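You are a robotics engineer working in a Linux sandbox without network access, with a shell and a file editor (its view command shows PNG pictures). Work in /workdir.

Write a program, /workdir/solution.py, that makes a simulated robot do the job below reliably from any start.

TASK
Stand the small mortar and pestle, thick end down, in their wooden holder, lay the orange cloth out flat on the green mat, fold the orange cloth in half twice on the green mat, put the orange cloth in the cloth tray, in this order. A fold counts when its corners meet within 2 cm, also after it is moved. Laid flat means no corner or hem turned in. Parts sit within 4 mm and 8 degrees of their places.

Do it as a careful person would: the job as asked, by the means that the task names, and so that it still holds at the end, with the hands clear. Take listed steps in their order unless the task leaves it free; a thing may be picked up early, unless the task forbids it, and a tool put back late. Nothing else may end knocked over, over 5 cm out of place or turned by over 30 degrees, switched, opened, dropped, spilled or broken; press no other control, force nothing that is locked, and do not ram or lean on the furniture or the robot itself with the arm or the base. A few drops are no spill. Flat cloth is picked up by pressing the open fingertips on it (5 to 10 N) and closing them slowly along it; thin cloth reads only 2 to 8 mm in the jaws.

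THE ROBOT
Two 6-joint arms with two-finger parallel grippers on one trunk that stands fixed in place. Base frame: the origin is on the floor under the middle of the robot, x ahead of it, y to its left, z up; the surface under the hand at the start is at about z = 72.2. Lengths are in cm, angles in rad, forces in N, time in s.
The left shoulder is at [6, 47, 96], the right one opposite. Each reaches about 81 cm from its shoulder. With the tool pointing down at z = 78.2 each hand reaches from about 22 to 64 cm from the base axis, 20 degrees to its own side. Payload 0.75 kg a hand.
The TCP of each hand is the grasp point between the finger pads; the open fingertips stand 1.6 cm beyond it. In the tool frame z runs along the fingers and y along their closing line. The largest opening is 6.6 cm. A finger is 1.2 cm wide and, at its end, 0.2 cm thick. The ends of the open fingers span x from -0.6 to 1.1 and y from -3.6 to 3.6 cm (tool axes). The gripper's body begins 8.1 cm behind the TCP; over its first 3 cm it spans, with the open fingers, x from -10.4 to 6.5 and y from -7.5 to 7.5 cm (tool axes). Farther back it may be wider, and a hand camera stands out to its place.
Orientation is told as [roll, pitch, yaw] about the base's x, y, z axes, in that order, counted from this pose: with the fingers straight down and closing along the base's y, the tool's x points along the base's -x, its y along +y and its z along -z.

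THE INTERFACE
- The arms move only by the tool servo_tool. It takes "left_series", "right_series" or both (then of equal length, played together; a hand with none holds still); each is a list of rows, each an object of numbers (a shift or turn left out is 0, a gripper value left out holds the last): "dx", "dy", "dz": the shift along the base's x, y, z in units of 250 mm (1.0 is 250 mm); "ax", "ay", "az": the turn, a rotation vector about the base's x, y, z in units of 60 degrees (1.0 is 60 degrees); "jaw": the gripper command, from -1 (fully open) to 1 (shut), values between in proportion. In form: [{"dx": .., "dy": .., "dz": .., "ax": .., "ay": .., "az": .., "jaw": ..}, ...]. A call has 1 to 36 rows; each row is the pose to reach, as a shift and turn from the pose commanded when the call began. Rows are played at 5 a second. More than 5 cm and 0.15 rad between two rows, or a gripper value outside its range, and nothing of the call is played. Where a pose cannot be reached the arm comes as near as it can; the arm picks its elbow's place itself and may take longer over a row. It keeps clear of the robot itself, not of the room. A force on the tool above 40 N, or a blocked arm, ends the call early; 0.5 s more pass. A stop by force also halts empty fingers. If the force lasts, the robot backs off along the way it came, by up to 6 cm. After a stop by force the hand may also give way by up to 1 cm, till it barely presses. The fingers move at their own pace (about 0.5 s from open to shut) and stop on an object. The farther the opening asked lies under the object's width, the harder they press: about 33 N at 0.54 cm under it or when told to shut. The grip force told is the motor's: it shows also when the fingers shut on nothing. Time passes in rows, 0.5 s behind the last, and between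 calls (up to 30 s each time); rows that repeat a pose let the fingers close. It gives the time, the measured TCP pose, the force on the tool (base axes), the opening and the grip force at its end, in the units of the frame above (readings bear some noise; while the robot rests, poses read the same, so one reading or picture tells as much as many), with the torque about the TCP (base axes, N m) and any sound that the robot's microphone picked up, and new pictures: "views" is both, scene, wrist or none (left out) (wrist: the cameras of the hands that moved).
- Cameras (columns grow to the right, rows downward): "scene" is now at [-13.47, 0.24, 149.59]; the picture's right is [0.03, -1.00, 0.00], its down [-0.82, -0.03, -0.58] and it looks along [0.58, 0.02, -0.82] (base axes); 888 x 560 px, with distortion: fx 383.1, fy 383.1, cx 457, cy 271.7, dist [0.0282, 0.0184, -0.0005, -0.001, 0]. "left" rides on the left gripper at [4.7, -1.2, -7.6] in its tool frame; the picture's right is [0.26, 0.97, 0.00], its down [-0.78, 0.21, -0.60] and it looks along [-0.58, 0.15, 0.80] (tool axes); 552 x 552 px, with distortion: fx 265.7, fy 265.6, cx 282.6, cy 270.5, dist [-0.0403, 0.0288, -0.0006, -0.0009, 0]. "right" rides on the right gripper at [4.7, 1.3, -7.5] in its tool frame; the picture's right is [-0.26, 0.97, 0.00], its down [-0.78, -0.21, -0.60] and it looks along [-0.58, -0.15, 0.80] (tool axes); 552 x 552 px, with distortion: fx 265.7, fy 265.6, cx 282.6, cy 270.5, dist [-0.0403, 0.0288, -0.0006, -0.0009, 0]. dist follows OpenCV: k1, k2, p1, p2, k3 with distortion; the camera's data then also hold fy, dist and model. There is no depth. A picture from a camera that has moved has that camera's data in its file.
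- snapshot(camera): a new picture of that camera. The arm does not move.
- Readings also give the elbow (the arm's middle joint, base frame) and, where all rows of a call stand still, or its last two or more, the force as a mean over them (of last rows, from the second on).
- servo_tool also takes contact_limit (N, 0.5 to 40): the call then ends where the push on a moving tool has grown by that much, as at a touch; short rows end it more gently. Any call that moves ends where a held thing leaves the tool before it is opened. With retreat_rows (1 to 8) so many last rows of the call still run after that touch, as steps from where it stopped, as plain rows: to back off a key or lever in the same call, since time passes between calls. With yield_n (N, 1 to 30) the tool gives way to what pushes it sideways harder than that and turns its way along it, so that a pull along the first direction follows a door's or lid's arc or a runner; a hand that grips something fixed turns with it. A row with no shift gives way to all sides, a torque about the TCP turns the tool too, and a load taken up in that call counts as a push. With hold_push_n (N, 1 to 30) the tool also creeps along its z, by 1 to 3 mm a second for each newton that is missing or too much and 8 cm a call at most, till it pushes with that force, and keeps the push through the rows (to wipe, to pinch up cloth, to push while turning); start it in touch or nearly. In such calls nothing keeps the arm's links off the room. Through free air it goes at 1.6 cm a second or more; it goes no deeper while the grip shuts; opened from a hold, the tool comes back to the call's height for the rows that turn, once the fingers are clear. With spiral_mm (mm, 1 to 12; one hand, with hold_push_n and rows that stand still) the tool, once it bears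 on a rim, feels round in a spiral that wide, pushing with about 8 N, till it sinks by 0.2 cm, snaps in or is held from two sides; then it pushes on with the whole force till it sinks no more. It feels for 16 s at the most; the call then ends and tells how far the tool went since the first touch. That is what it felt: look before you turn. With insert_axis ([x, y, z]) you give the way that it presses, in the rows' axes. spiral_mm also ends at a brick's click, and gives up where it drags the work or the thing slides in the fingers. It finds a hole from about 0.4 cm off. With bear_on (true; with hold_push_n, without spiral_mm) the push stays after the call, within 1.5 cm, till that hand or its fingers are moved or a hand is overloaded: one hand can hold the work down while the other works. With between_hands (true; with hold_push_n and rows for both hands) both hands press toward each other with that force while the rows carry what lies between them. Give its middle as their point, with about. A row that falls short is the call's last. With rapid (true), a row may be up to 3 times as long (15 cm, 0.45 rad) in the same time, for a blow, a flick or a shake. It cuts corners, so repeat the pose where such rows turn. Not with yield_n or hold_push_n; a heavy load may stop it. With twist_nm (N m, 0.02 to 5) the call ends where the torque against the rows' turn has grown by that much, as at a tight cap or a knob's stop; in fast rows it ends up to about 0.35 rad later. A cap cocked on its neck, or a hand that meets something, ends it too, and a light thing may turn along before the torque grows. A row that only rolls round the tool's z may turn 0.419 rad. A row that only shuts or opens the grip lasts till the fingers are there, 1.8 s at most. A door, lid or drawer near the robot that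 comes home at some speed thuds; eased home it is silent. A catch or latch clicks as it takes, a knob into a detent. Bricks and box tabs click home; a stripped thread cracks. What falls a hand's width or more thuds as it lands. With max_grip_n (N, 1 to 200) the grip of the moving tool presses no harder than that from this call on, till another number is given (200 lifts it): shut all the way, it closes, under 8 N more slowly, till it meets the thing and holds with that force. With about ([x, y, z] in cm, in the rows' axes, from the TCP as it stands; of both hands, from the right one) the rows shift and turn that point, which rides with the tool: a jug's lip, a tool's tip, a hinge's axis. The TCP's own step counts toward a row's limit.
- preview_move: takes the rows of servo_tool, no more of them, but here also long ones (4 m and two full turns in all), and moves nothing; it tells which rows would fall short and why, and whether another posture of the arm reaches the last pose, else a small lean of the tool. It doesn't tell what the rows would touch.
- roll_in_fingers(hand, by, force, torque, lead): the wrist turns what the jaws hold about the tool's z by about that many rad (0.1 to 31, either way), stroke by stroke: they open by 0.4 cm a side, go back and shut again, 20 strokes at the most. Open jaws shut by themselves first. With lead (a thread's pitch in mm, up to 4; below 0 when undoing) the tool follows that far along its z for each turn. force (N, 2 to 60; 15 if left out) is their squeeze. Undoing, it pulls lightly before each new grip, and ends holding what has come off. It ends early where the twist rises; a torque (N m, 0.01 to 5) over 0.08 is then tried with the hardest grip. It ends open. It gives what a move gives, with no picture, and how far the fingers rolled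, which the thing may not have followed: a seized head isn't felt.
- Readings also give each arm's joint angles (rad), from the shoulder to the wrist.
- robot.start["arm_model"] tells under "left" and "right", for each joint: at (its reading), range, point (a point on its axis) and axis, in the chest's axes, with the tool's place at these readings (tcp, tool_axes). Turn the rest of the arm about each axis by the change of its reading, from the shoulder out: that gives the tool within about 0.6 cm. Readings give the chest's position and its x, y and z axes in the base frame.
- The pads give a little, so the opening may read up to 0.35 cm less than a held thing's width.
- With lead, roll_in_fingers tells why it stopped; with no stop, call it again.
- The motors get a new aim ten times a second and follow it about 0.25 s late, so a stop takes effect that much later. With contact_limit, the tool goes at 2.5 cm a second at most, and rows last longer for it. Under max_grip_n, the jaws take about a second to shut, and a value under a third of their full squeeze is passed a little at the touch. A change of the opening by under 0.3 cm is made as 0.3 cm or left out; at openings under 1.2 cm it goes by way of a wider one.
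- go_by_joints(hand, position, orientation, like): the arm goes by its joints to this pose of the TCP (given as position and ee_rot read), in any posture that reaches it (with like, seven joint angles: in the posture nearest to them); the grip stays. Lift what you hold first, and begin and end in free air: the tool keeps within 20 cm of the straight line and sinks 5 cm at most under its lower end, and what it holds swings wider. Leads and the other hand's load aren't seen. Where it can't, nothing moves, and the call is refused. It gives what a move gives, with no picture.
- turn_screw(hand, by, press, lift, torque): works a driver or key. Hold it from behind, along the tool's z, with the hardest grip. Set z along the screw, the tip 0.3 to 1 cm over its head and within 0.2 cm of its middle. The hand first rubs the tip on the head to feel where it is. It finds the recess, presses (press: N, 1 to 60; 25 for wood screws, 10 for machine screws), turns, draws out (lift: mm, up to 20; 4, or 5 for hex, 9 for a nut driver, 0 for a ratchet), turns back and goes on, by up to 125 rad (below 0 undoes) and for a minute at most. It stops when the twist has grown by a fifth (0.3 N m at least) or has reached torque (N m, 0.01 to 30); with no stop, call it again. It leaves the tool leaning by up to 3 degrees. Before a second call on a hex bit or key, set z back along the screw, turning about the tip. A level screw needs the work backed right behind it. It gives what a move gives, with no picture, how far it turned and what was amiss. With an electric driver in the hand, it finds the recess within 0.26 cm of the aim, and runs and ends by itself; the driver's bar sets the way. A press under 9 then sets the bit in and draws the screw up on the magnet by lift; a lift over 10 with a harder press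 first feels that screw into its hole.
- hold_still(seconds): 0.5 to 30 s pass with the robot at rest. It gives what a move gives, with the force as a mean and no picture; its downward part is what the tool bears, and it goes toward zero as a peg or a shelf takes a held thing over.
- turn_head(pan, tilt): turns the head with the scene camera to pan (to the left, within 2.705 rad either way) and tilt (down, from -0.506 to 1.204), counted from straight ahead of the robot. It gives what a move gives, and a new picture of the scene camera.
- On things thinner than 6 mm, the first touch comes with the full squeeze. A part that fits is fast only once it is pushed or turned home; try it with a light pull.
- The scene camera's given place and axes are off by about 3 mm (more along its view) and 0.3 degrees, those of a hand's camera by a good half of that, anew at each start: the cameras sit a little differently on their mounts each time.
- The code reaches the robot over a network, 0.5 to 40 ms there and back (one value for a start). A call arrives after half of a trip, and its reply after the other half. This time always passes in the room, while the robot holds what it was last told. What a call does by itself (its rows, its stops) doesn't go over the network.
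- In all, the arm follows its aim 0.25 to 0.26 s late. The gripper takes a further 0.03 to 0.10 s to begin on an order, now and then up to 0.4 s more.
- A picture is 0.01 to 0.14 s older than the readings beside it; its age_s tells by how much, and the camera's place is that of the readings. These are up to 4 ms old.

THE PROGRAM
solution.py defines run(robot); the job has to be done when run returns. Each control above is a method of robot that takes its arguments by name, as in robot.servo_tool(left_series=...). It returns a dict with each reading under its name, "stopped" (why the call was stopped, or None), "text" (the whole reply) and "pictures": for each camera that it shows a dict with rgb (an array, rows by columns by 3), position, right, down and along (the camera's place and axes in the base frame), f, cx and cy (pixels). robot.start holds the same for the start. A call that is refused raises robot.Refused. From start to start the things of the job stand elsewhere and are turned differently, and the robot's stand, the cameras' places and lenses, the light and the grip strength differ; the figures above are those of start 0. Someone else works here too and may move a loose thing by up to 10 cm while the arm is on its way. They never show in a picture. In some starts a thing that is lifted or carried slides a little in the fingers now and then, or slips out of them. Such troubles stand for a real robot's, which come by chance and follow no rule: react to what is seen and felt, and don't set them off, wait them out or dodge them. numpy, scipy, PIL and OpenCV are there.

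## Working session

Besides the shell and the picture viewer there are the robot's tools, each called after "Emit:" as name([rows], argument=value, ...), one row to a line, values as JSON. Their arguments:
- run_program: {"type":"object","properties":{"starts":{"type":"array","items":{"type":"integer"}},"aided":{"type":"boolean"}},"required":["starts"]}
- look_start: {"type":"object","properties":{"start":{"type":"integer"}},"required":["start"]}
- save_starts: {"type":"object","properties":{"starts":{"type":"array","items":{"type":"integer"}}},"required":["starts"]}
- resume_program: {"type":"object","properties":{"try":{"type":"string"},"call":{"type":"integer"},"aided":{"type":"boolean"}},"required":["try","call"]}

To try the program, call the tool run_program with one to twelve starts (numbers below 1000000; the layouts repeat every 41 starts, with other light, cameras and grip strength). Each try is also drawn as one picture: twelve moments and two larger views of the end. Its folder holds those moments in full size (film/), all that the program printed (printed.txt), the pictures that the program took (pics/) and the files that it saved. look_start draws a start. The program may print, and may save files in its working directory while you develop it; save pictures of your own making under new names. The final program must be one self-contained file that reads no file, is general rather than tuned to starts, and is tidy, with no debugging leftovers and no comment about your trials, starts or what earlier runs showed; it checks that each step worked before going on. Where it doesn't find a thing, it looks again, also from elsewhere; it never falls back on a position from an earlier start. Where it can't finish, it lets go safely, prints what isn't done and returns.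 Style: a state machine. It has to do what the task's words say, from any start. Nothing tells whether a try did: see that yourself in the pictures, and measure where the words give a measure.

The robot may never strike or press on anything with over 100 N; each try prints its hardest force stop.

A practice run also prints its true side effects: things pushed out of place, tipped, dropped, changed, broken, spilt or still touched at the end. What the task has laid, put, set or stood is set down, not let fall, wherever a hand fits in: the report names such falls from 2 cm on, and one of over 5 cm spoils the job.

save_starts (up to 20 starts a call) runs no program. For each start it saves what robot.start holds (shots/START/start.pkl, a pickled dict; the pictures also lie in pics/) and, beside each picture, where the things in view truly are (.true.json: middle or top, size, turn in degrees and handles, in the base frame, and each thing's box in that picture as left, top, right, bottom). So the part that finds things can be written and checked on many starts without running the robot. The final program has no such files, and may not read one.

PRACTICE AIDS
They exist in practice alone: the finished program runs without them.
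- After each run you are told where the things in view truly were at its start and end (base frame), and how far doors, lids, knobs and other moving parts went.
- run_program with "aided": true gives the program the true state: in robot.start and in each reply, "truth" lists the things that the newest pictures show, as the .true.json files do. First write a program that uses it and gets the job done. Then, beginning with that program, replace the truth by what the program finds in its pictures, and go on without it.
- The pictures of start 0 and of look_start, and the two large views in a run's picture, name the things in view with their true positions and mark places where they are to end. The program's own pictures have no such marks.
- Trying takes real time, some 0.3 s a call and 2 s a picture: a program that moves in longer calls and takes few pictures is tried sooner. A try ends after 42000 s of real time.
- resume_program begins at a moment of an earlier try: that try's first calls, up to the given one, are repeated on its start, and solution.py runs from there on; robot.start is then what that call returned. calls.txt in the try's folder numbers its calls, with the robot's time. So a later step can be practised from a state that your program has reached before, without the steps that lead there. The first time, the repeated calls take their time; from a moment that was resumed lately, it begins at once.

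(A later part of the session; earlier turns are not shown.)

View /tmp/m0.png

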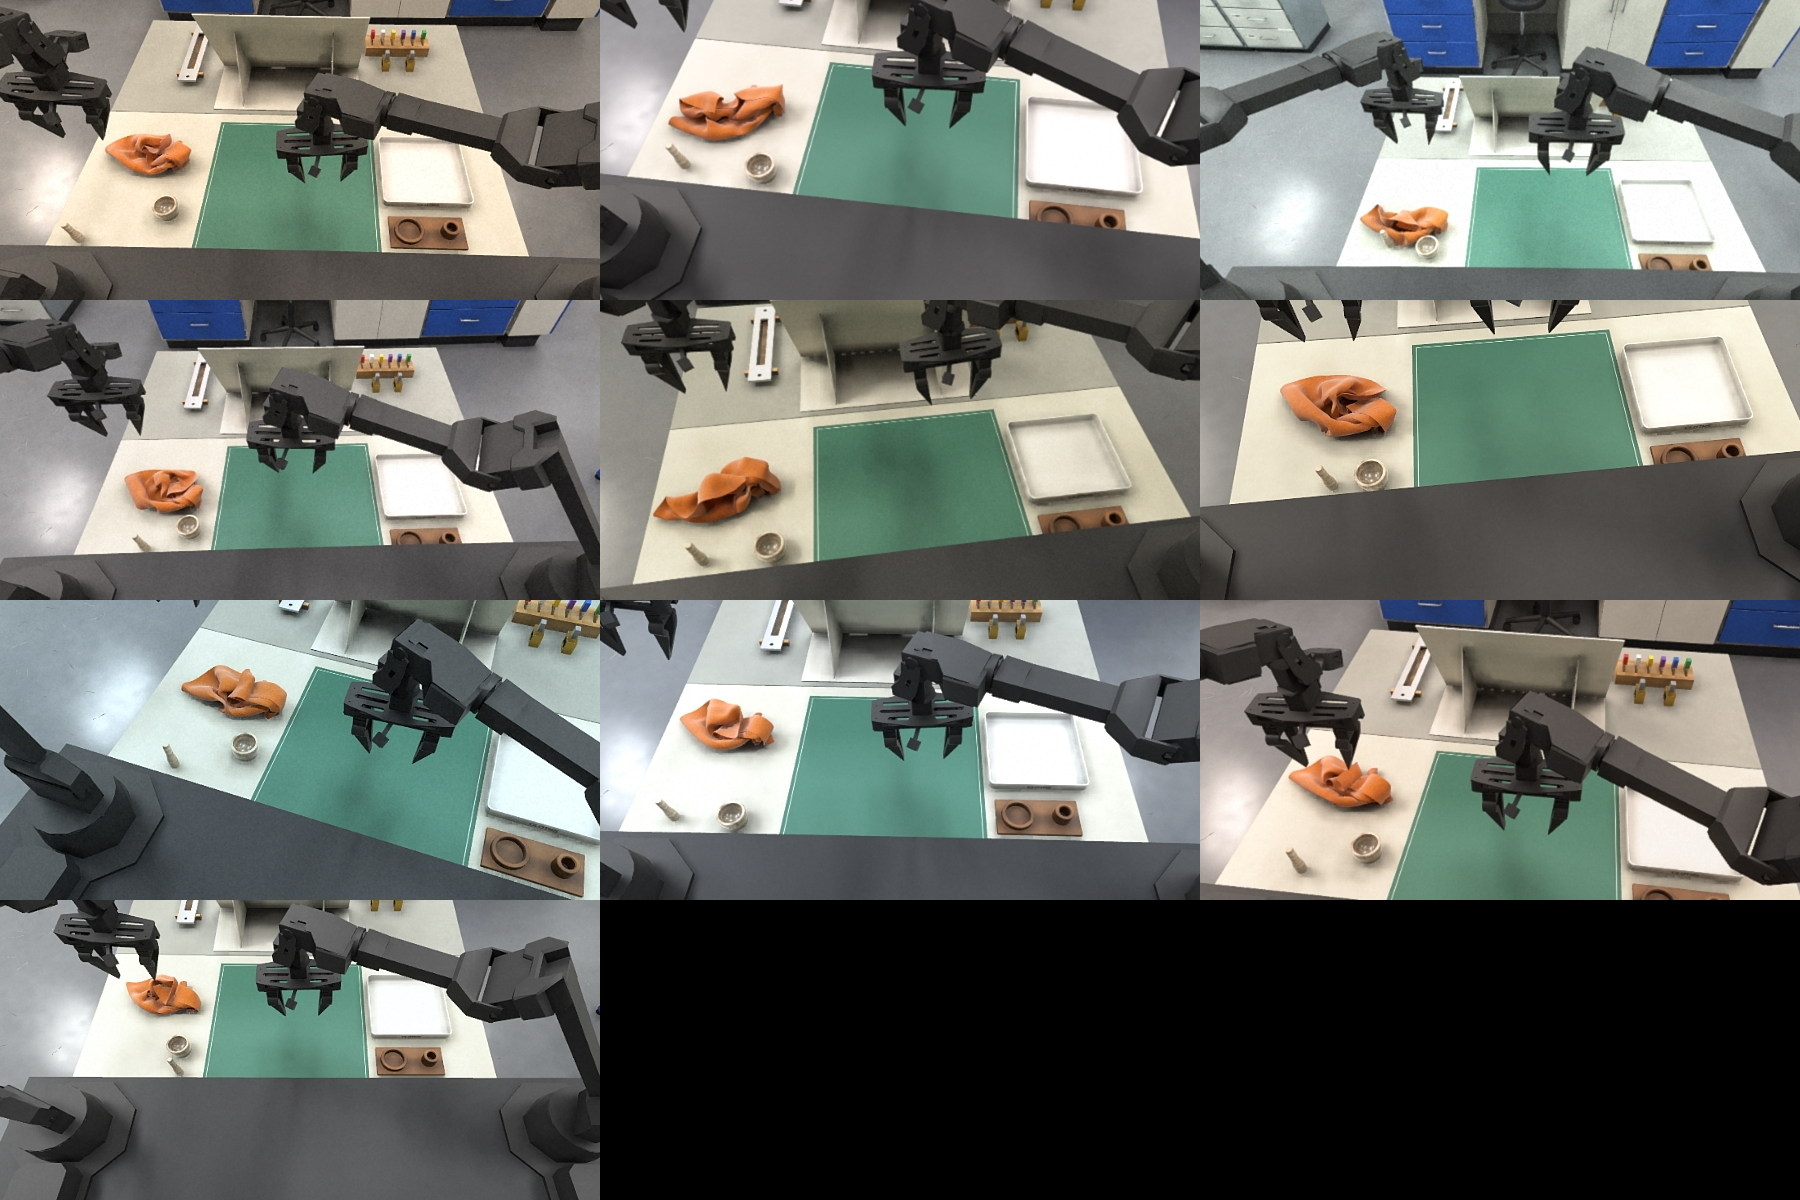

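View /tmp/m1.png

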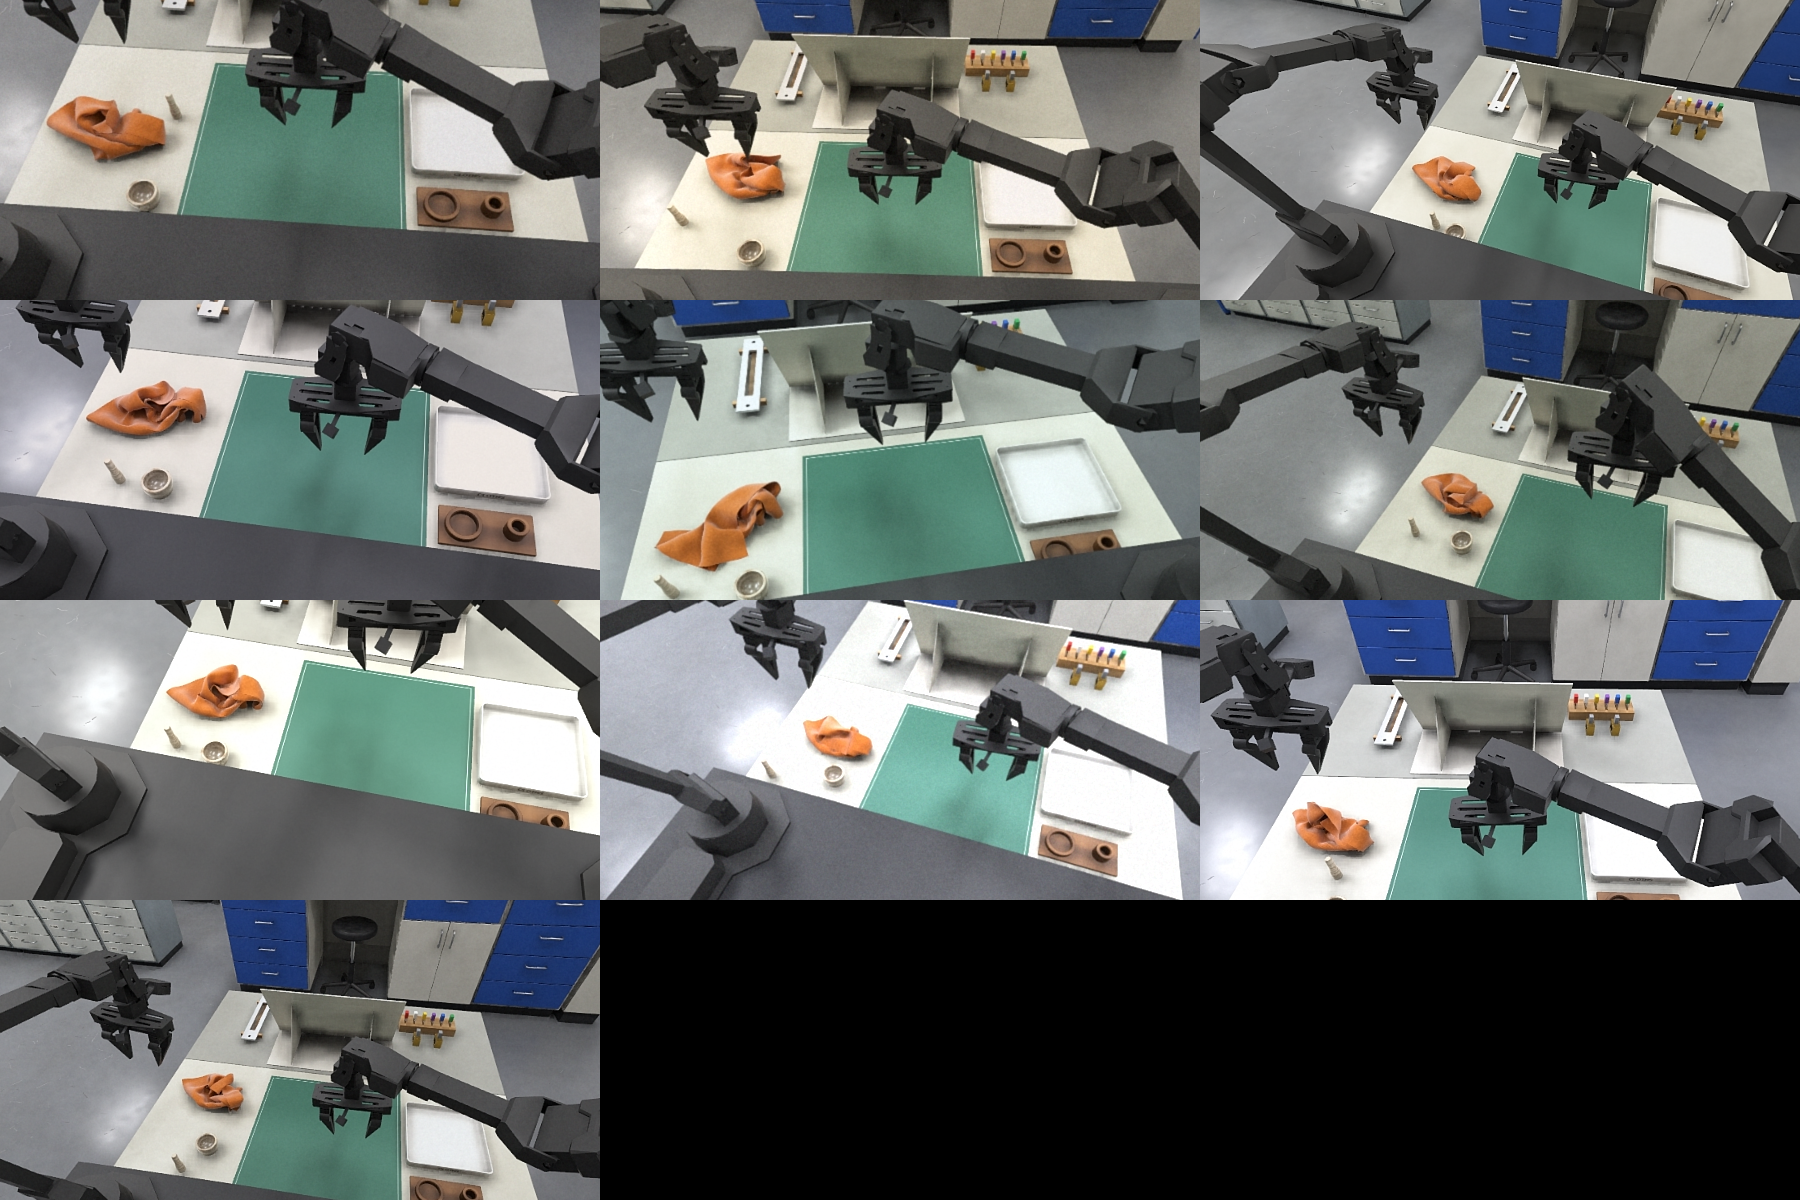

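```bash
cd /workdir && python3 -c "
from PIL import Image
import json
W=Image.new('RGB',(1600,1000))
for i,s in enumerate([2,4,8,13,14,5]):
    t=json.load(open(f'shots/{s}/pics/000_left.true.json'))
    b=[th['box'] for th in t['things'] if th['name']=='orange cloth'][0]
    cx,cy=(b[0]+b[2])//2,(b[1]+b[3])//2
    im=Image.open(f'/workdir/shots/{s}/pics/000_left.png').crop((cx-133,cy-150,cx+133,cy+100)).resize((532,500),Image.LANCZOS)
    W.paste(im,((i%3)*533,(i//3)*500))
W.save('/tmp/m0.png')
"; python3 -c "import mujoco; print(mujoco.__version__)"; lscpu | head -20; df -h /workdir /tmp
```

```text
3.10.0
Filesystem      Size  Used Avail Use% Mounted on
/dev/vda        252G  1.5G   80G   2% /
/dev/vda        252G  1.5G   80G   2% /bash: lscpu: command not found
```

View /tmp/m0.png

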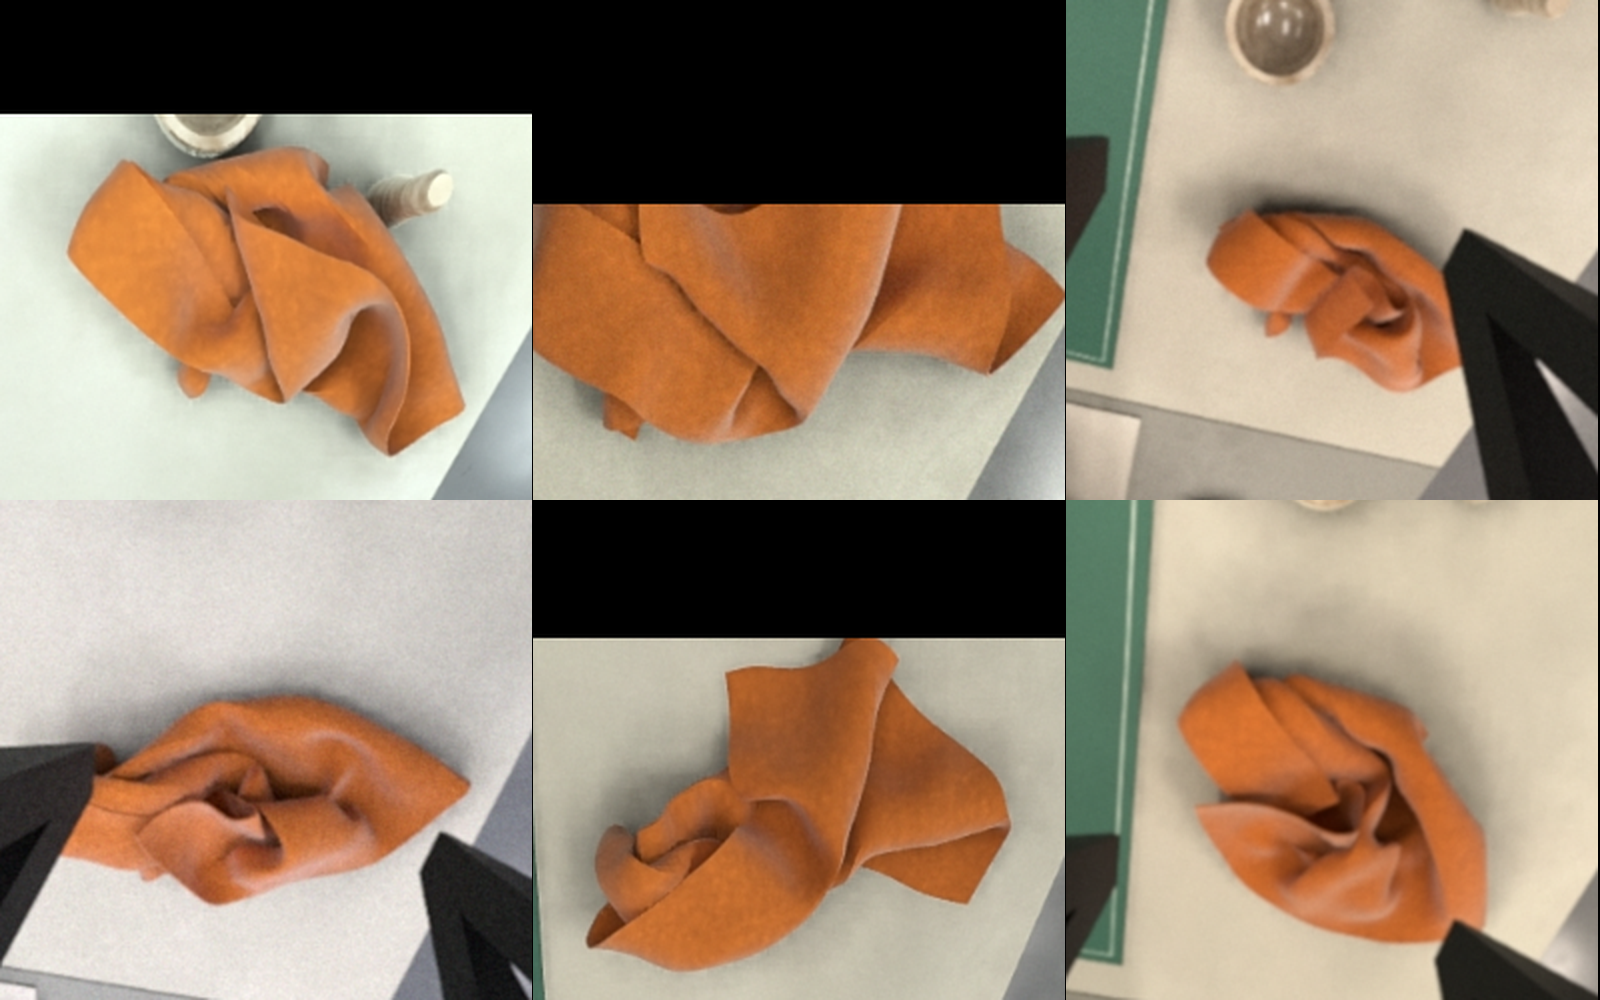

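```bash
mkdir -p /workdir/dev && cd /workdir && cat > dev/lib0.py <<'EOF'
import time, pickle
import numpy as np
from scipy.spatial.transform import Rotation as Rot
DOWN = np.diag([-1.0, 1.0, -1.0])
SHOULDER = {"left": np.array([6.0, 47.0, 96.0]), "right": np.array([6.0, -47.0, 96.0])}
def rv(v): return Rot.from_rotvec(np.asarray(v, float)).as_matrix()
def tool_R(yaw=0.0, tilt=0.0, toward=None):
    """fingers down, camera side turned by yaw; the fingers lean by tilt toward azimuth 'toward'"""
    toward = yaw if toward is None else toward
    return rv(tilt*np.array([np.sin(toward), -np.cos(toward), 0])) @ rv([0,0,yaw]) @ DOWN
def azim(h, p):
    d = np.asarray(p)[:2]-SHOULDER[h][:2]
    return np.arctan2(d[1], d[0])
class Rig:
    def __init__(s, robot):
        s.r = robot; s.last = robot.start; s.log=[]
        s.cmd = {h: s.pose(h) for h in SHOULDER}
        s.t0=time.time()
    def pose(s, h):
        return np.array(s.last[h+"_position"]), Rot.from_euler("xyz", s.last[h+"_ee_rot"]).as_matrix() @ DOWN
    def note(s, tag, rep):
        s.log.append((tag, {h:(s.cmd[h][0].copy(), s.cmd[h][1].copy()) for h in s.cmd}, rep))
    def save(s):
        pickle.dump(s.log, open("log.pkl","wb"))
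    def move(s, goals, speed=20.0, tag="", hold=0, **kw):
        n = 1
        for h,(p,R,j) in goals.items():
            p0,R0 = s.cmd[h]
            p = p0 if p is None else np.asarray(p,float); R = R0 if R is None else R
            goals[h]=(p,R,j)
            n = max(n, int(np.ceil(np.linalg.norm(p-p0)/(speed/5))), int(np.ceil(Rot.from_matrix(R@R0.T).magnitude()/0.14)))
        n = min(max(n, kw.pop("rows",1)),36-hold)
        a = {}
        for h,(p,R,j) in goals.items():
            p0,R0 = s.cmd[h]; w = Rot.from_matrix(R@R0.T).as_rotvec()
            rows=[]
            for i in range(1,n+1+hold):
                f=min(1,i/n)
                row = dict(zip(("dx","dy","dz","ax","ay","az"), map(float, np.r_[(p-p0)*f/25, w*f/(np.pi/3)])))
                if j is not None: row["jaw"]= float(j if np.isscalar(j) else j[0]+(j[1]-j[0])*f)
                rows.append(row)
            a[h+"_series"]=rows; s.cmd[h]=(p,R)
        t=time.time()
        s.last = rep = s.r.servo_tool(**a, **kw)
        print(f"[{len(s.log)}] {tag} t={rep['time_s']:.1f} real={time.time()-t:.1f} stop={rep['stopped']}", *[f"| {h} cmd {s.cmd[h][0].round(2)} err {(s.pose(h)[0]-s.cmd[h][0]).round(2)} rot {Rot.from_matrix(s.pose(h)[1]@s.cmd[h][1].T).as_rotvec().round(3)} F {rep[h+'_contact_force']} w {rep[h+'_grip_width']}" for h in goals])
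        if rep['stopped']: print(rep['text'])
        s.note(tag, rep)
        return rep
EOF
cat > dev/e1.py <<'EOF'
def run(robot):
    g = Rig(robot)
    print(robot.start.get('truth'))
    t=time.time(); rep = robot.turn_head(pan=0.1, tilt=0.95); print(rep['text'], time.time()-t); g.note('head',rep)
    g.move({'right':([32,-24,88], tool_R(0), -1)}, tag='holder', views='wrist')
    print(g.last['text']); print(g.last.keys())
    g.move({'right':([28,-24,80], tool_R(0), -1)}, tag='holder low', views='wrist')
    g.move({'right':([32,-30,100], tool_R(0), 1)}, tag='away', views='wrist', hold=2)
    g.move({'left':([32.1,36.3,80], tool_R(0), -1)}, tag='mortar', views='wrist')
    g.move({'left':([32.1,36.3,88], tool_R(0), -1)}, tag='up')
    g.move({'left':([24.6,53.8,84], tool_R(0), -1)}, tag='pestle', views='wrist')
    g.move({'left':([47.8,42.5,88], tool_R(0), -1)}, tag='cloth', views='both')
    g.move({'left':([47.8,42.5,76.5], tool_R(0), -1)}, tag='down', speed=10)
    g.move({'left':(None,None,(-1,1))}, tag='shut', rows=5, hold=2, views='wrist')
    g.move({'left':([47.8,42.5,110], tool_R(0), None)}, tag='lift', views='both')
    g.move({'left':([40,8,115], tool_R(-0.85,0.6), None)}, tag='over', views='both')
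    print(g.last.get('truth'))
    g.move({'right':([28,-15,95], tool_R(0.97,1.2), -1)}, tag='side', views='both')
    print(g.last.get('truth'))
    g.move({'left':([52,18,100], tool_R(-0.85,0.3), None)}, tag='far')
    g.move({'left':([32,0,76], tool_R(-0.85,0.3), None)}, tag='drag', views='both')
    g.move({'left':(None,None,-1)}, tag='open', hold=2)
    g.move({'left':([32,20,100], tool_R(-0.85,0.3), None)}, tag='up', views='both')
    print(g.last.get('truth'))
    g.save()
EOF
cat dev/lib0.py dev/e1.py > solution.py
```

```text
(no output)
```

Emit:
run_program(starts=[0], aided=true)

```text
start 0: the program ran to its end; ended at 37 s after 17 calls; force stops 0; side effects: none; picture: runs/002_start0/film.png
truly, at the start (base frame, cm): small cream mortar middle [32.1, 36.3, 73.7], turned 0.0 degrees; small cream pestle middle [24.6, 53.8, 75.5], turned 50.0 degrees; orange cloth middle [47.8, 42.5, 74.2], its own corners [[53.9, 39.0, 72.4], [45.2, 35.8, 72.1], [47.1, 39.7, 79.6], [51.4, 54.2, 72.1]], 23% lying open; green mat top [41.5, 8.0, 72.2], turned -90.0 degrees; cloth tray top [45.0, -24.5, 72.4], turned -90.0 degrees; wooden mortar holder middle [28.0, -23.5, 73.7], turned -90.0 degrees; cloth tray middle [45.0, -24.5, 73.2], turned -90.0 degrees
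truly, at the end (base frame, cm): small cream mortar middle [32.1, 36.3, 73.7], turned 0.0 degrees; small cream pestle middle [24.6, 53.8, 75.5], turned 50.0 degrees; orange cloth middle [42.7, 10.3, 73.8], its own corners [[43.4, 5.8, 72.3], [45.0, 15.5, 75.1], [29.9, -2.8, 73.9], [41.9, 13.3, 73.4]], 29% lying open; green mat top [41.5, 8.0, 72.2], turned -90.0 degrees; wooden mortar holder middle [28.0, -23.5, 73.7], turned -90.0 degrees; cloth tray middle [45.0, -24.5, 73.2], turned -90.0 degrees
.9, 0.9, 3.3] w 6.58
[{'name': 'small cream mortar', 'centre': [32.1, 36.3, 73.7], 'size': [5.6, 5.6, 3.4], 'yaw': 0.0, 'tilt': 0, 'foot_top_z': [72.0, 75.4]}, {'name': 'small cream pestle', 'centre': [24.6, 53.8, 75.5], 'size': [2.0, 2.0, 7.0], 'yaw': 50.0, 'tilt': 0, 'foot_top_z': [72.0, 79.0]}, {'name': 'orange cloth', 'centre': [41.0, 6.3, 91.9], 'corners': [[42.0, 13.2, 85.0], [36.3, 4.8, 80.7], [44.0, 1.3, 81.3], [47.9, 5.9, 76.9]], 'top_z': 115.5, 'own_corners': [[43.8, 8.5, 72.3], [44.4, 11.5, 85.2], [40.5, 7.6, 115.5], [37.9, 9.6, 85.4]], 'lies_open': 0.1}, {'name': 'green mat', 'top': [41.5, 8.0, 72.2], 'size': [42.0, 40.0], 'yaw': -90.0}, {'name': 'cloth tray', 'top': [45.0, -24.5, 72.4], 'size': [20.2, 19.7], 'yaw': -90.0}, {'name': 'wooden mortar holder', 'centre': [28.0, -23.5, 73.7], 'size': [17.0, 8.0, 3.4], 'yaw': -90.0, 'tilt': 0, 'foot_top_z': [72.0, 75.4]}, {'name': 'cloth tray', 'centre': [45.0, -24.5, 73.2], 'size': [21.0, 20.5, 2.5], 'yaw': -90.0, 'tilt': 0, 'foot_top_z': [72.0, 74.5]}]
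[13] far t=30.4 real=4.6 stop=None | left cmd [ 52.  18. 100.] err [-0.15  0.22 -0.59] rot [-0.004  0.009  0.001] F [-11.6, 6.5, -3.4] w 0.22
[14] drag t=33.0 real=9.6 stop=None | left cmd [32.  0. 76.] err [-0.26  0.69 -0.58] rot [ 0.009  0.011 -0.003] F [-4.7, 8.1, 4.4] w 0.22
[15] open t=35.3 real=5.7 stop=None | left cmd [32.  0. 76.] err [-0.22  0.66 -0.58] rot [0.009 0.008 0.   ] F [2.1, -4.0, -1.3] w 6.61
[16] up t=37.4 real=2.4 stop=None | left cmd [ 32.  20. 100.] err [ 0.23 -0.16 -0.63] rot [ 0.004  0.003 -0.002] F [3.5, -5.9, -1.6] w 6.61
[{'name': 'small cream mortar', 'centre': [32.1, 36.3, 73.7], 'size': [5.6, 5.6, 3.4], 'yaw': 0.0, 'tilt': 0, 'foot_top_z': [72.0, 75.4]}, {'name': 'small cream pestle', 'centre': [24.6, 53.8, 75.5], 'size': [2.0, 2.0, 7.0], 'yaw': 50.0, 'tilt': 0, 'foot_top_z': [72.0, 79.0]}, {'name': 'orange cloth', 'centre': [42.7, 10.3, 73.8], 'corners': [[43.7, 19.7, 74.7], [30.8, 2.8, 72.3], [31.0, -3.3, 73.1], [53.0, 9.6, 72.3]], 'top_z': 77.6, 'own_corners': [[43.4, 5.8, 72.3], [45.0, 15.5, 75.1], [29.9, -2.8, 73.9], [41.9, 13.3, 73.4]], 'lies_open': 0.29}, {'name': 'green mat', 'top': [41.5, 8.0, 72.2], 'size': [42.0, 40.0], 'yaw': -90.0}, {'name': 'wooden mortar holder', 'centre': [28.0, -23.5, 73.7], 'size': [17.0, 8.0, 3.4], 'yaw': -90.0, 'tilt': 0, 'foot_top_z': [72.0, 75.4]}, {'name': 'cloth tray', 'centre': [45.0, -24.5, 73.2], 'size': [21.0, 20.5, 2.5], 'yaw': -90.0, 'tilt': 0, 'foot_top_z': [72.0, 74.5]}]
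```

```bash
cd /workdir; ls runs/002_start0 runs/002_start0/pics runs/002_start0/film; grep -v "^\[{" runs/002_start0/printed.txt | cut -c1-330; head -5 runs/002_start0/calls.txt | cut -c1-300
```

```text
runs/002_start0:
calls.txt
film
film.png
log.pkl
pics
printed.txt
solution.py

runs/002_start0/film:
00_0s.png
01_1s.png
02_6s.png
03_12s.png
04_22s.png
05_24s.png
06_24s.png
07_26s.png
08_29s.png
09_33s.png
10_37s.png
11_37s.png

runs/002_start0/pics:
000_left.json
000_left.png
000_right.json
000_right.png
000_scene.json
000_scene.png
001_scene.json
001_scene.png
002_right.json
002_right.png
003_right.json
003_right.png
004_right.json
004_right.png
006_left.json
006_left.png
008_left.json
008_left.png
009_left.json
009_left.png
009_scene.json
009_scene.png
011_left.json
011_left.png
013_left.json
013_left.png
013_scene.json
013_scene.png
014_left.json
014_left.png
014_scene.json
014_scene.png
015_right.json
015_right.png
015_scene.json
015_scene.png
017_left.json
017_left.png
017_scene.json
017_scene.png
019_left.json
019_left.png
019_scene.json
019_scene.png
time_s: 1.1
left_position: [32.32, 42.77, 99.54]
left_ee_rot: [0.005, 0.014, 0.0]
left_contact_force: [1.6, 0.5, 0.8]
left_ft_torque: [-0.05, 0.18, -0.01]
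left_grip_width: 6.61
left_grip_force: 0.1
left_joint angles: [0.162, -0.269, 0.0, 2.075, -0.003, 1.351, 0.161]
left_elbow: [3.8, 47.39, 126.49]
right_position: [28.67, -0.05, 93.22]
right_ee_rot: [-0.019, 0.009, 0.003]
right_contact_force: [-4.1, -8.3, -1.1]
right_ft_torque: [0.16, -0.11, 0.01]
right_grip_width: 6.61
right_grip_force: 0.1
right_joint angles: [1.121, 0.642, 0.0, 1.038, 0.0, 1.484, 1.117]
right_elbow: [15.89, -26.49, 116.5]
chest position: [-0.02, -0.0, 96.01]
chest axes: [[1.0, 0.0, 0.0], [0.0, 1.0, 0.0], [0.0, 0.0, 1.0]]
head pan, tilt: [0.099, 0.948] 1.4084138870239258
[1] holder t=3.0 real=1.7 stop=None | right cmd [ 32. -24.  88.] err [0.06 0.   0.42] rot [ 0.     0.007 -0.002] F [6.3, 6.3, -2.0] w 6.61
time_s: 3.0
left_position: [32.32, 42.77, 99.54]
left_ee_rot: [0.005, 0.014, -0.002]
left_contact_force: [1.2, 0.6, 0.2]
left_ft_torque: [-0.08, 0.19, -0.02]
left_grip_width: 6.61
left_grip_force: 0.0
left_joint angles: [0.162, -0.269, 0.0, 2.075, -0.003, 1.351, 0.161]
left_elbow: [3.8, 47.39, 126.49]
right_position: [32.06, -24.0, 88.42]
right_ee_rot: [0.0, 0.007, -0.002]
right_contact_force: [6.3, 6.3, -2.0]
right_ft_torque: [-0.13, 0.12, 0.06]
right_grip_width: 6.61
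right_grip_force: 0.1
right_joint angles: [0.721, 0.133, 0.0, 2.025, 0.005, 0.991, 0.717]
right_elbow: [13.4, -40.51, 125.0]
right joints allow a turn about the tool's z of: [2.269, -3.665]
chest position: [-0.02, -0.0, 96.01]
chest axes: [[1.0, 0.0, 0.0], [0.0, 1.0, 0.0], [0.0, 0.0, 1.0]]
head pan, tilt: [0.099, 0.948]
dict_keys(['stopped', 'text', 'time_s', 'left_position', 'left_ee_rot', 'left_contact_force', 'left_ft_torque', 'left_grip_width', 'left_grip_force', 'left_joint angles', 'left_elbow', 'right_position', 'right_ee_rot', 'right_contact_force', 'right_ft_torque', 'right_grip_width', 'right_grip_force', 'right_joint angles', 'right_
[2] holder low t=4.1 real=1.1 stop=None | right cmd [ 28. -24.  80.] err [0.14 0.26 1.07] rot [ 0.014 -0.007  0.   ] F [1.9, 0.9, 3.7] w 6.61
[3] away t=6.3 real=1.8 stop=None | right cmd [ 32. -30. 100.] err [-0.2   0.13 -0.01] rot [ 0.     0.015 -0.002] F [1.2, 1.0, -6.5] w 0.0
[4] mortar t=8.0 real=1.7 stop=None | left cmd [32.1 36.3 80. ] err [0.4  0.19 0.63] rot [-0.004 -0.012 -0.   ] F [3.0, 0.3, 3.4] w 6.61
[5] up t=8.9 real=0.7 stop=None | left cmd [32.1 36.3 88. ] err [-0.26  0.24 -0.37] rot [ 0.007  0.012 -0.   ] F [0.2, 1.6, -4.7] w 6.61
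[6] pestle t=10.4 real=1.4 stop=None | left cmd [24.6 53.8 84. ] err [ 0.2  -0.05  0.22] rot [-0.003 -0.004 -0.004] F [3.9, 1.3, 1.8] w 6.61
[7] cloth t=12.3 real=2.2 stop=None | left cmd [47.8 42.5 88. ] err [-0.4   0.05 -0.18] rot [-0.003  0.004 -0.002] F [-8.5, 1.1, -0.6] w 6.61
[8] down t=14.1 real=2.1 stop=None | left cmd [47.8 42.5 76.5] err [ 0.   -0.02  0.34] rot [-0.003 -0.004 -0.   ] F [2.2, -0.1, 2.9] w 6.61
[9] shut t=21.6 real=21.7 stop=None | left cmd [47.8 42.5 76.5] err [-0.1   0.    0.24] rot [-0.002 -0.004  0.002] F [-0.2, 0.3, 2.9] w 0.22
[10] lift t=23.9 real=7.6 stop=None | left cmd [ 47.8  42.5 110. ] err [ 0.15  0.05 -0.36] rot [-0.002  0.004  0.002] F [-11.7, 1.8, -6.3] w 0.22
[11] over t=26.3 real=6.6 stop=None | left cmd [ 40.   8. 115.] err [-0.08  0.13 -0.61] rot [0.008 0.021 0.   ] F [-7.1, 8.6, -5.8] w 0.22
[12] side t=28.6 real=6.0 stop=None | right cmd [ 28. -15.  95.] err [ 1.29 -3.74  2.3 ] rot [-0.136  0.291 -0.204] F [-1.9, 0.9, 3.3] w 6.58
[13] far t=30.4 real=4.6 stop=None | left cmd [ 52.  18. 100.] err [-0.15  0.22 -0.59] rot [-0.004  0.009  0.001] F [-11.6, 6.5, -3.4] w 0.22
[14] drag t=33.0 real=9.6 stop=None | left cmd [32.  0. 76.] err [-0.26  0.69 -0.58] rot [ 0.009  0.011 -0.003] F [-4.7, 8.1, 4.4] w 0.22
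[15] open t=35.3 real=5.7 stop=None | left cmd [32.  0. 76.] err [-0.22  0.66 -0.58] rot [0.009 0.008 0.   ] F [2.1, -4.0, -1.3] w 6.61
[16] up t=37.4 real=2.4 stop=None | left cmd [ 32.  20. 100.] err [ 0.23 -0.16 -0.63] rot [ 0.004  0.003 -0.002] F [3.5, -5.9, -1.6] w 6.61
1 1.1 s turn_head
2 3.0 s servo_tool
3 4.1 s servo_tool
4 6.3 s servo_tool
5 8.0 s servo_tool
```

View /workdir/runs/002_start0/film.png

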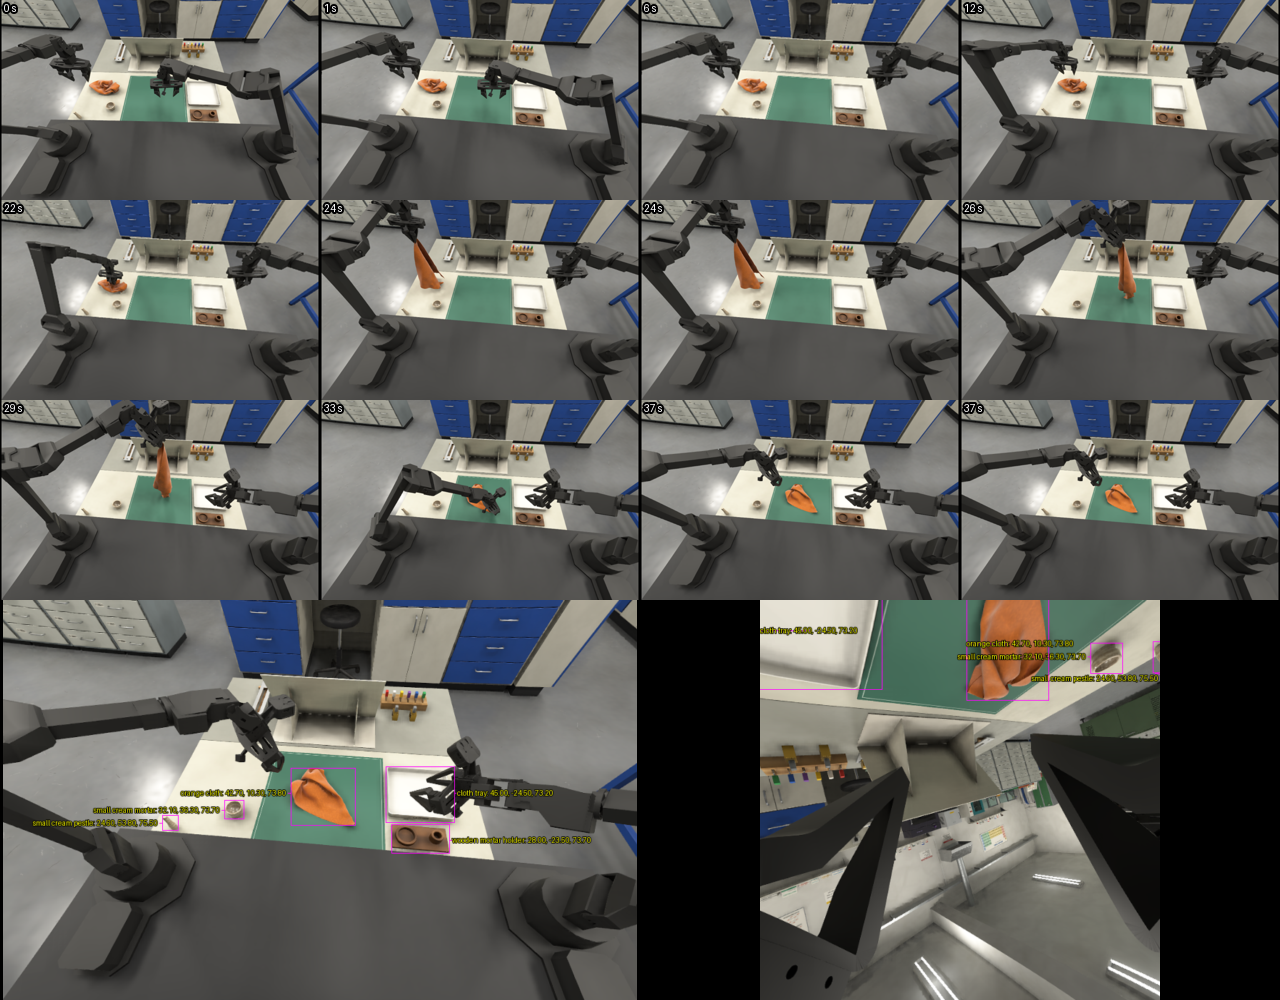

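```bash
cd /workdir; cat > dev/mont.py <<'EOF'
import sys
from PIL import Image, ImageDraw
def mont(files, out='/tmp/m.png', cols=3, size=None, crop=None):
    ims=[]
    for f in files:
        im=Image.open(f).convert('RGB') if isinstance(f,str) else Image.fromarray(f)
        if crop and im.size[0]>600: im=im.crop(crop)
        if size:
            s=min(size[0]/im.size[0], size[1]/im.size[1]); im=im.resize((int(im.size[0]*s),int(im.size[1]*s)),Image.LANCZOS)
        if isinstance(f,str): ImageDraw.Draw(im).text((3,3),f.replace('runs/','').replace('/pics','')[-34:],fill=(255,255,0))
        ims.append(im)
    w=max(i.size[0] for i in ims); h=max(i.size[1] for i in ims)
    cols=min(cols,len(ims))
    W=Image.new('RGB',(w*cols,h*((len(ims)+cols-1)//cols)))
    for k,im in enumerate(ims): W.paste(im,((k%cols)*w,(k//cols)*h))
    W.save(out)
if __name__=='__main__':
    a=sys.argv[1:]
    mont(a[3:],cols=int(a[0]),size=(int(a[1]),int(a[2])))
EOF
P=runs/002_start0/pics; python3 dev/mont.py 3 552 552 $P/002_right.png $P/003_right.png $P/004_right.png $P/006_left.png $P/008_left.png $P/013_left.png
```

```text
(no output)
```

View /tmp/m.png

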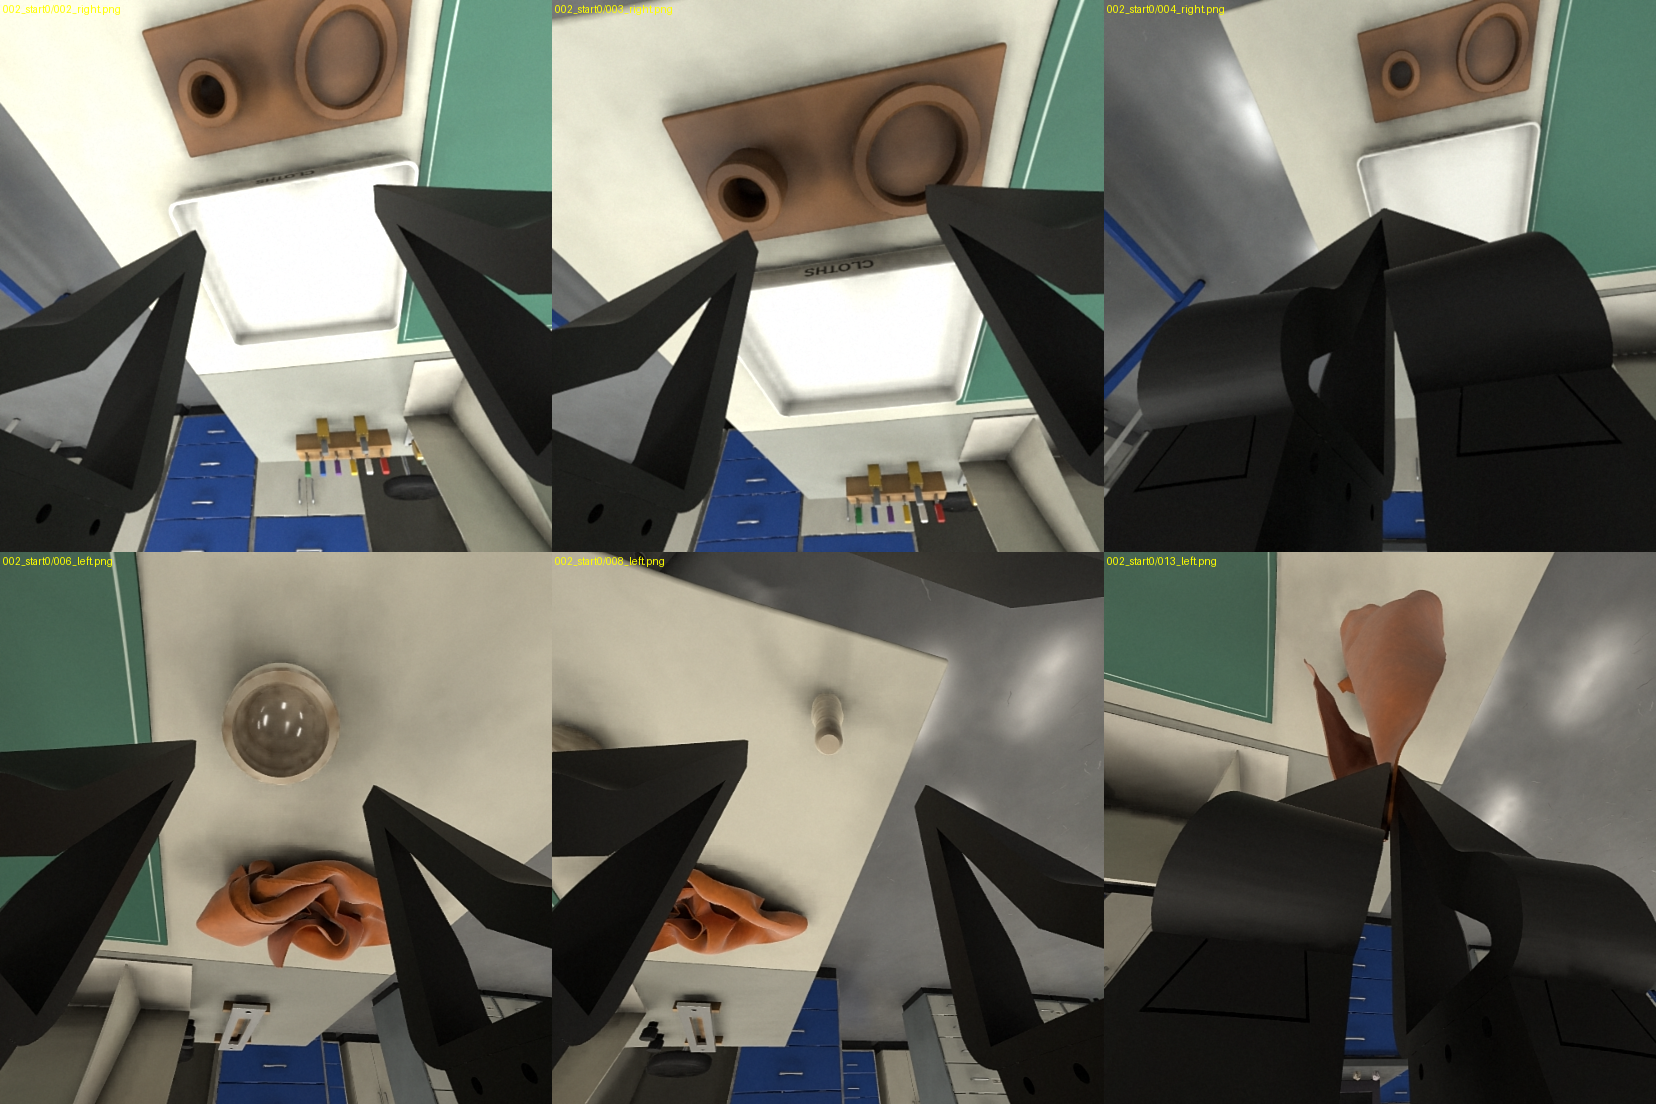

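```bash
cd /workdir && cat > dev/e2.py <<'EOF'
def run(robot):
    g = Rig(robot); g.note('start', robot.start)
    T={t['name']:t for t in robot.start['truth']}
    m=np.array(T['green mat']['top'])
    rep = robot.turn_head(pan=0.0, tilt=0.95); g.note('head',rep)
    rng=np.random.default_rng(1)
    for h,s in (('right',-1),('left',1)):
        k=0
        while k<22:
            p=np.array([rng.uniform(24,45), m[1]+rng.uniform(-10,30)*s, rng.uniform(84,108)])
            if h=='left' and p[1]>m[1]+15 and p[2]<88: continue
            if np.linalg.norm((p-SHOULDER[h])[:2])>54-max(0,p[2]-95)*0.5: continue
            d=m[:2]-p[:2]
            yaw=np.arctan2(d[1],d[0]+8)+rng.uniform(-0.5,0.5)
            if p[0]<28 and p[2]<92: continue
            R=tool_R(yaw, rng.uniform(0,0.45), rng.uniform(-3.14,3.14) if p[0]>32 else azim(h,p))
            g.move({h:(p,R,-1)}, tag='cal '+h, views='wrist', hold=1); k+=1
        g.move({h:([30,42*s,100],tool_R(0),-1)}, tag='park', views='scene' if s>0 else 'none')
    ho=m+[-13.5,-31.5,0]
    for d,yaw,tilt in (((0,0,14),0,0),((3,-9,9),1.2,0),((3,9,9),-1.2,0),((0,4,5),0,0),((0,-4.5,7),0,0),((2,-16,8),1.57,0.3)):
        g.move({'right':(ho+d,tool_R(yaw,tilt),-1)}, tag='holder', views='wrist', hold=1)
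    g.move({'right':([30,-42,100],tool_R(0),-1)})
    for n in ('small cream mortar','small cream pestle'):
        c=np.array(T[n]['centre']); c[2]=72
        for d,yaw,tilt in (((0,0,18),-0.6,0),((0,0,11),-0.6,0),((2,8,11),-1.57,0.0),((4,10,11),-1.8,0.4)):
            g.move({'left':(c+d,tool_R(yaw,tilt),-1)}, tag=n, views='wrist', hold=1)
    g.save()
EOF
cat dev/lib0.py dev/e2.py > solution.py
```

```text
(no output)
```

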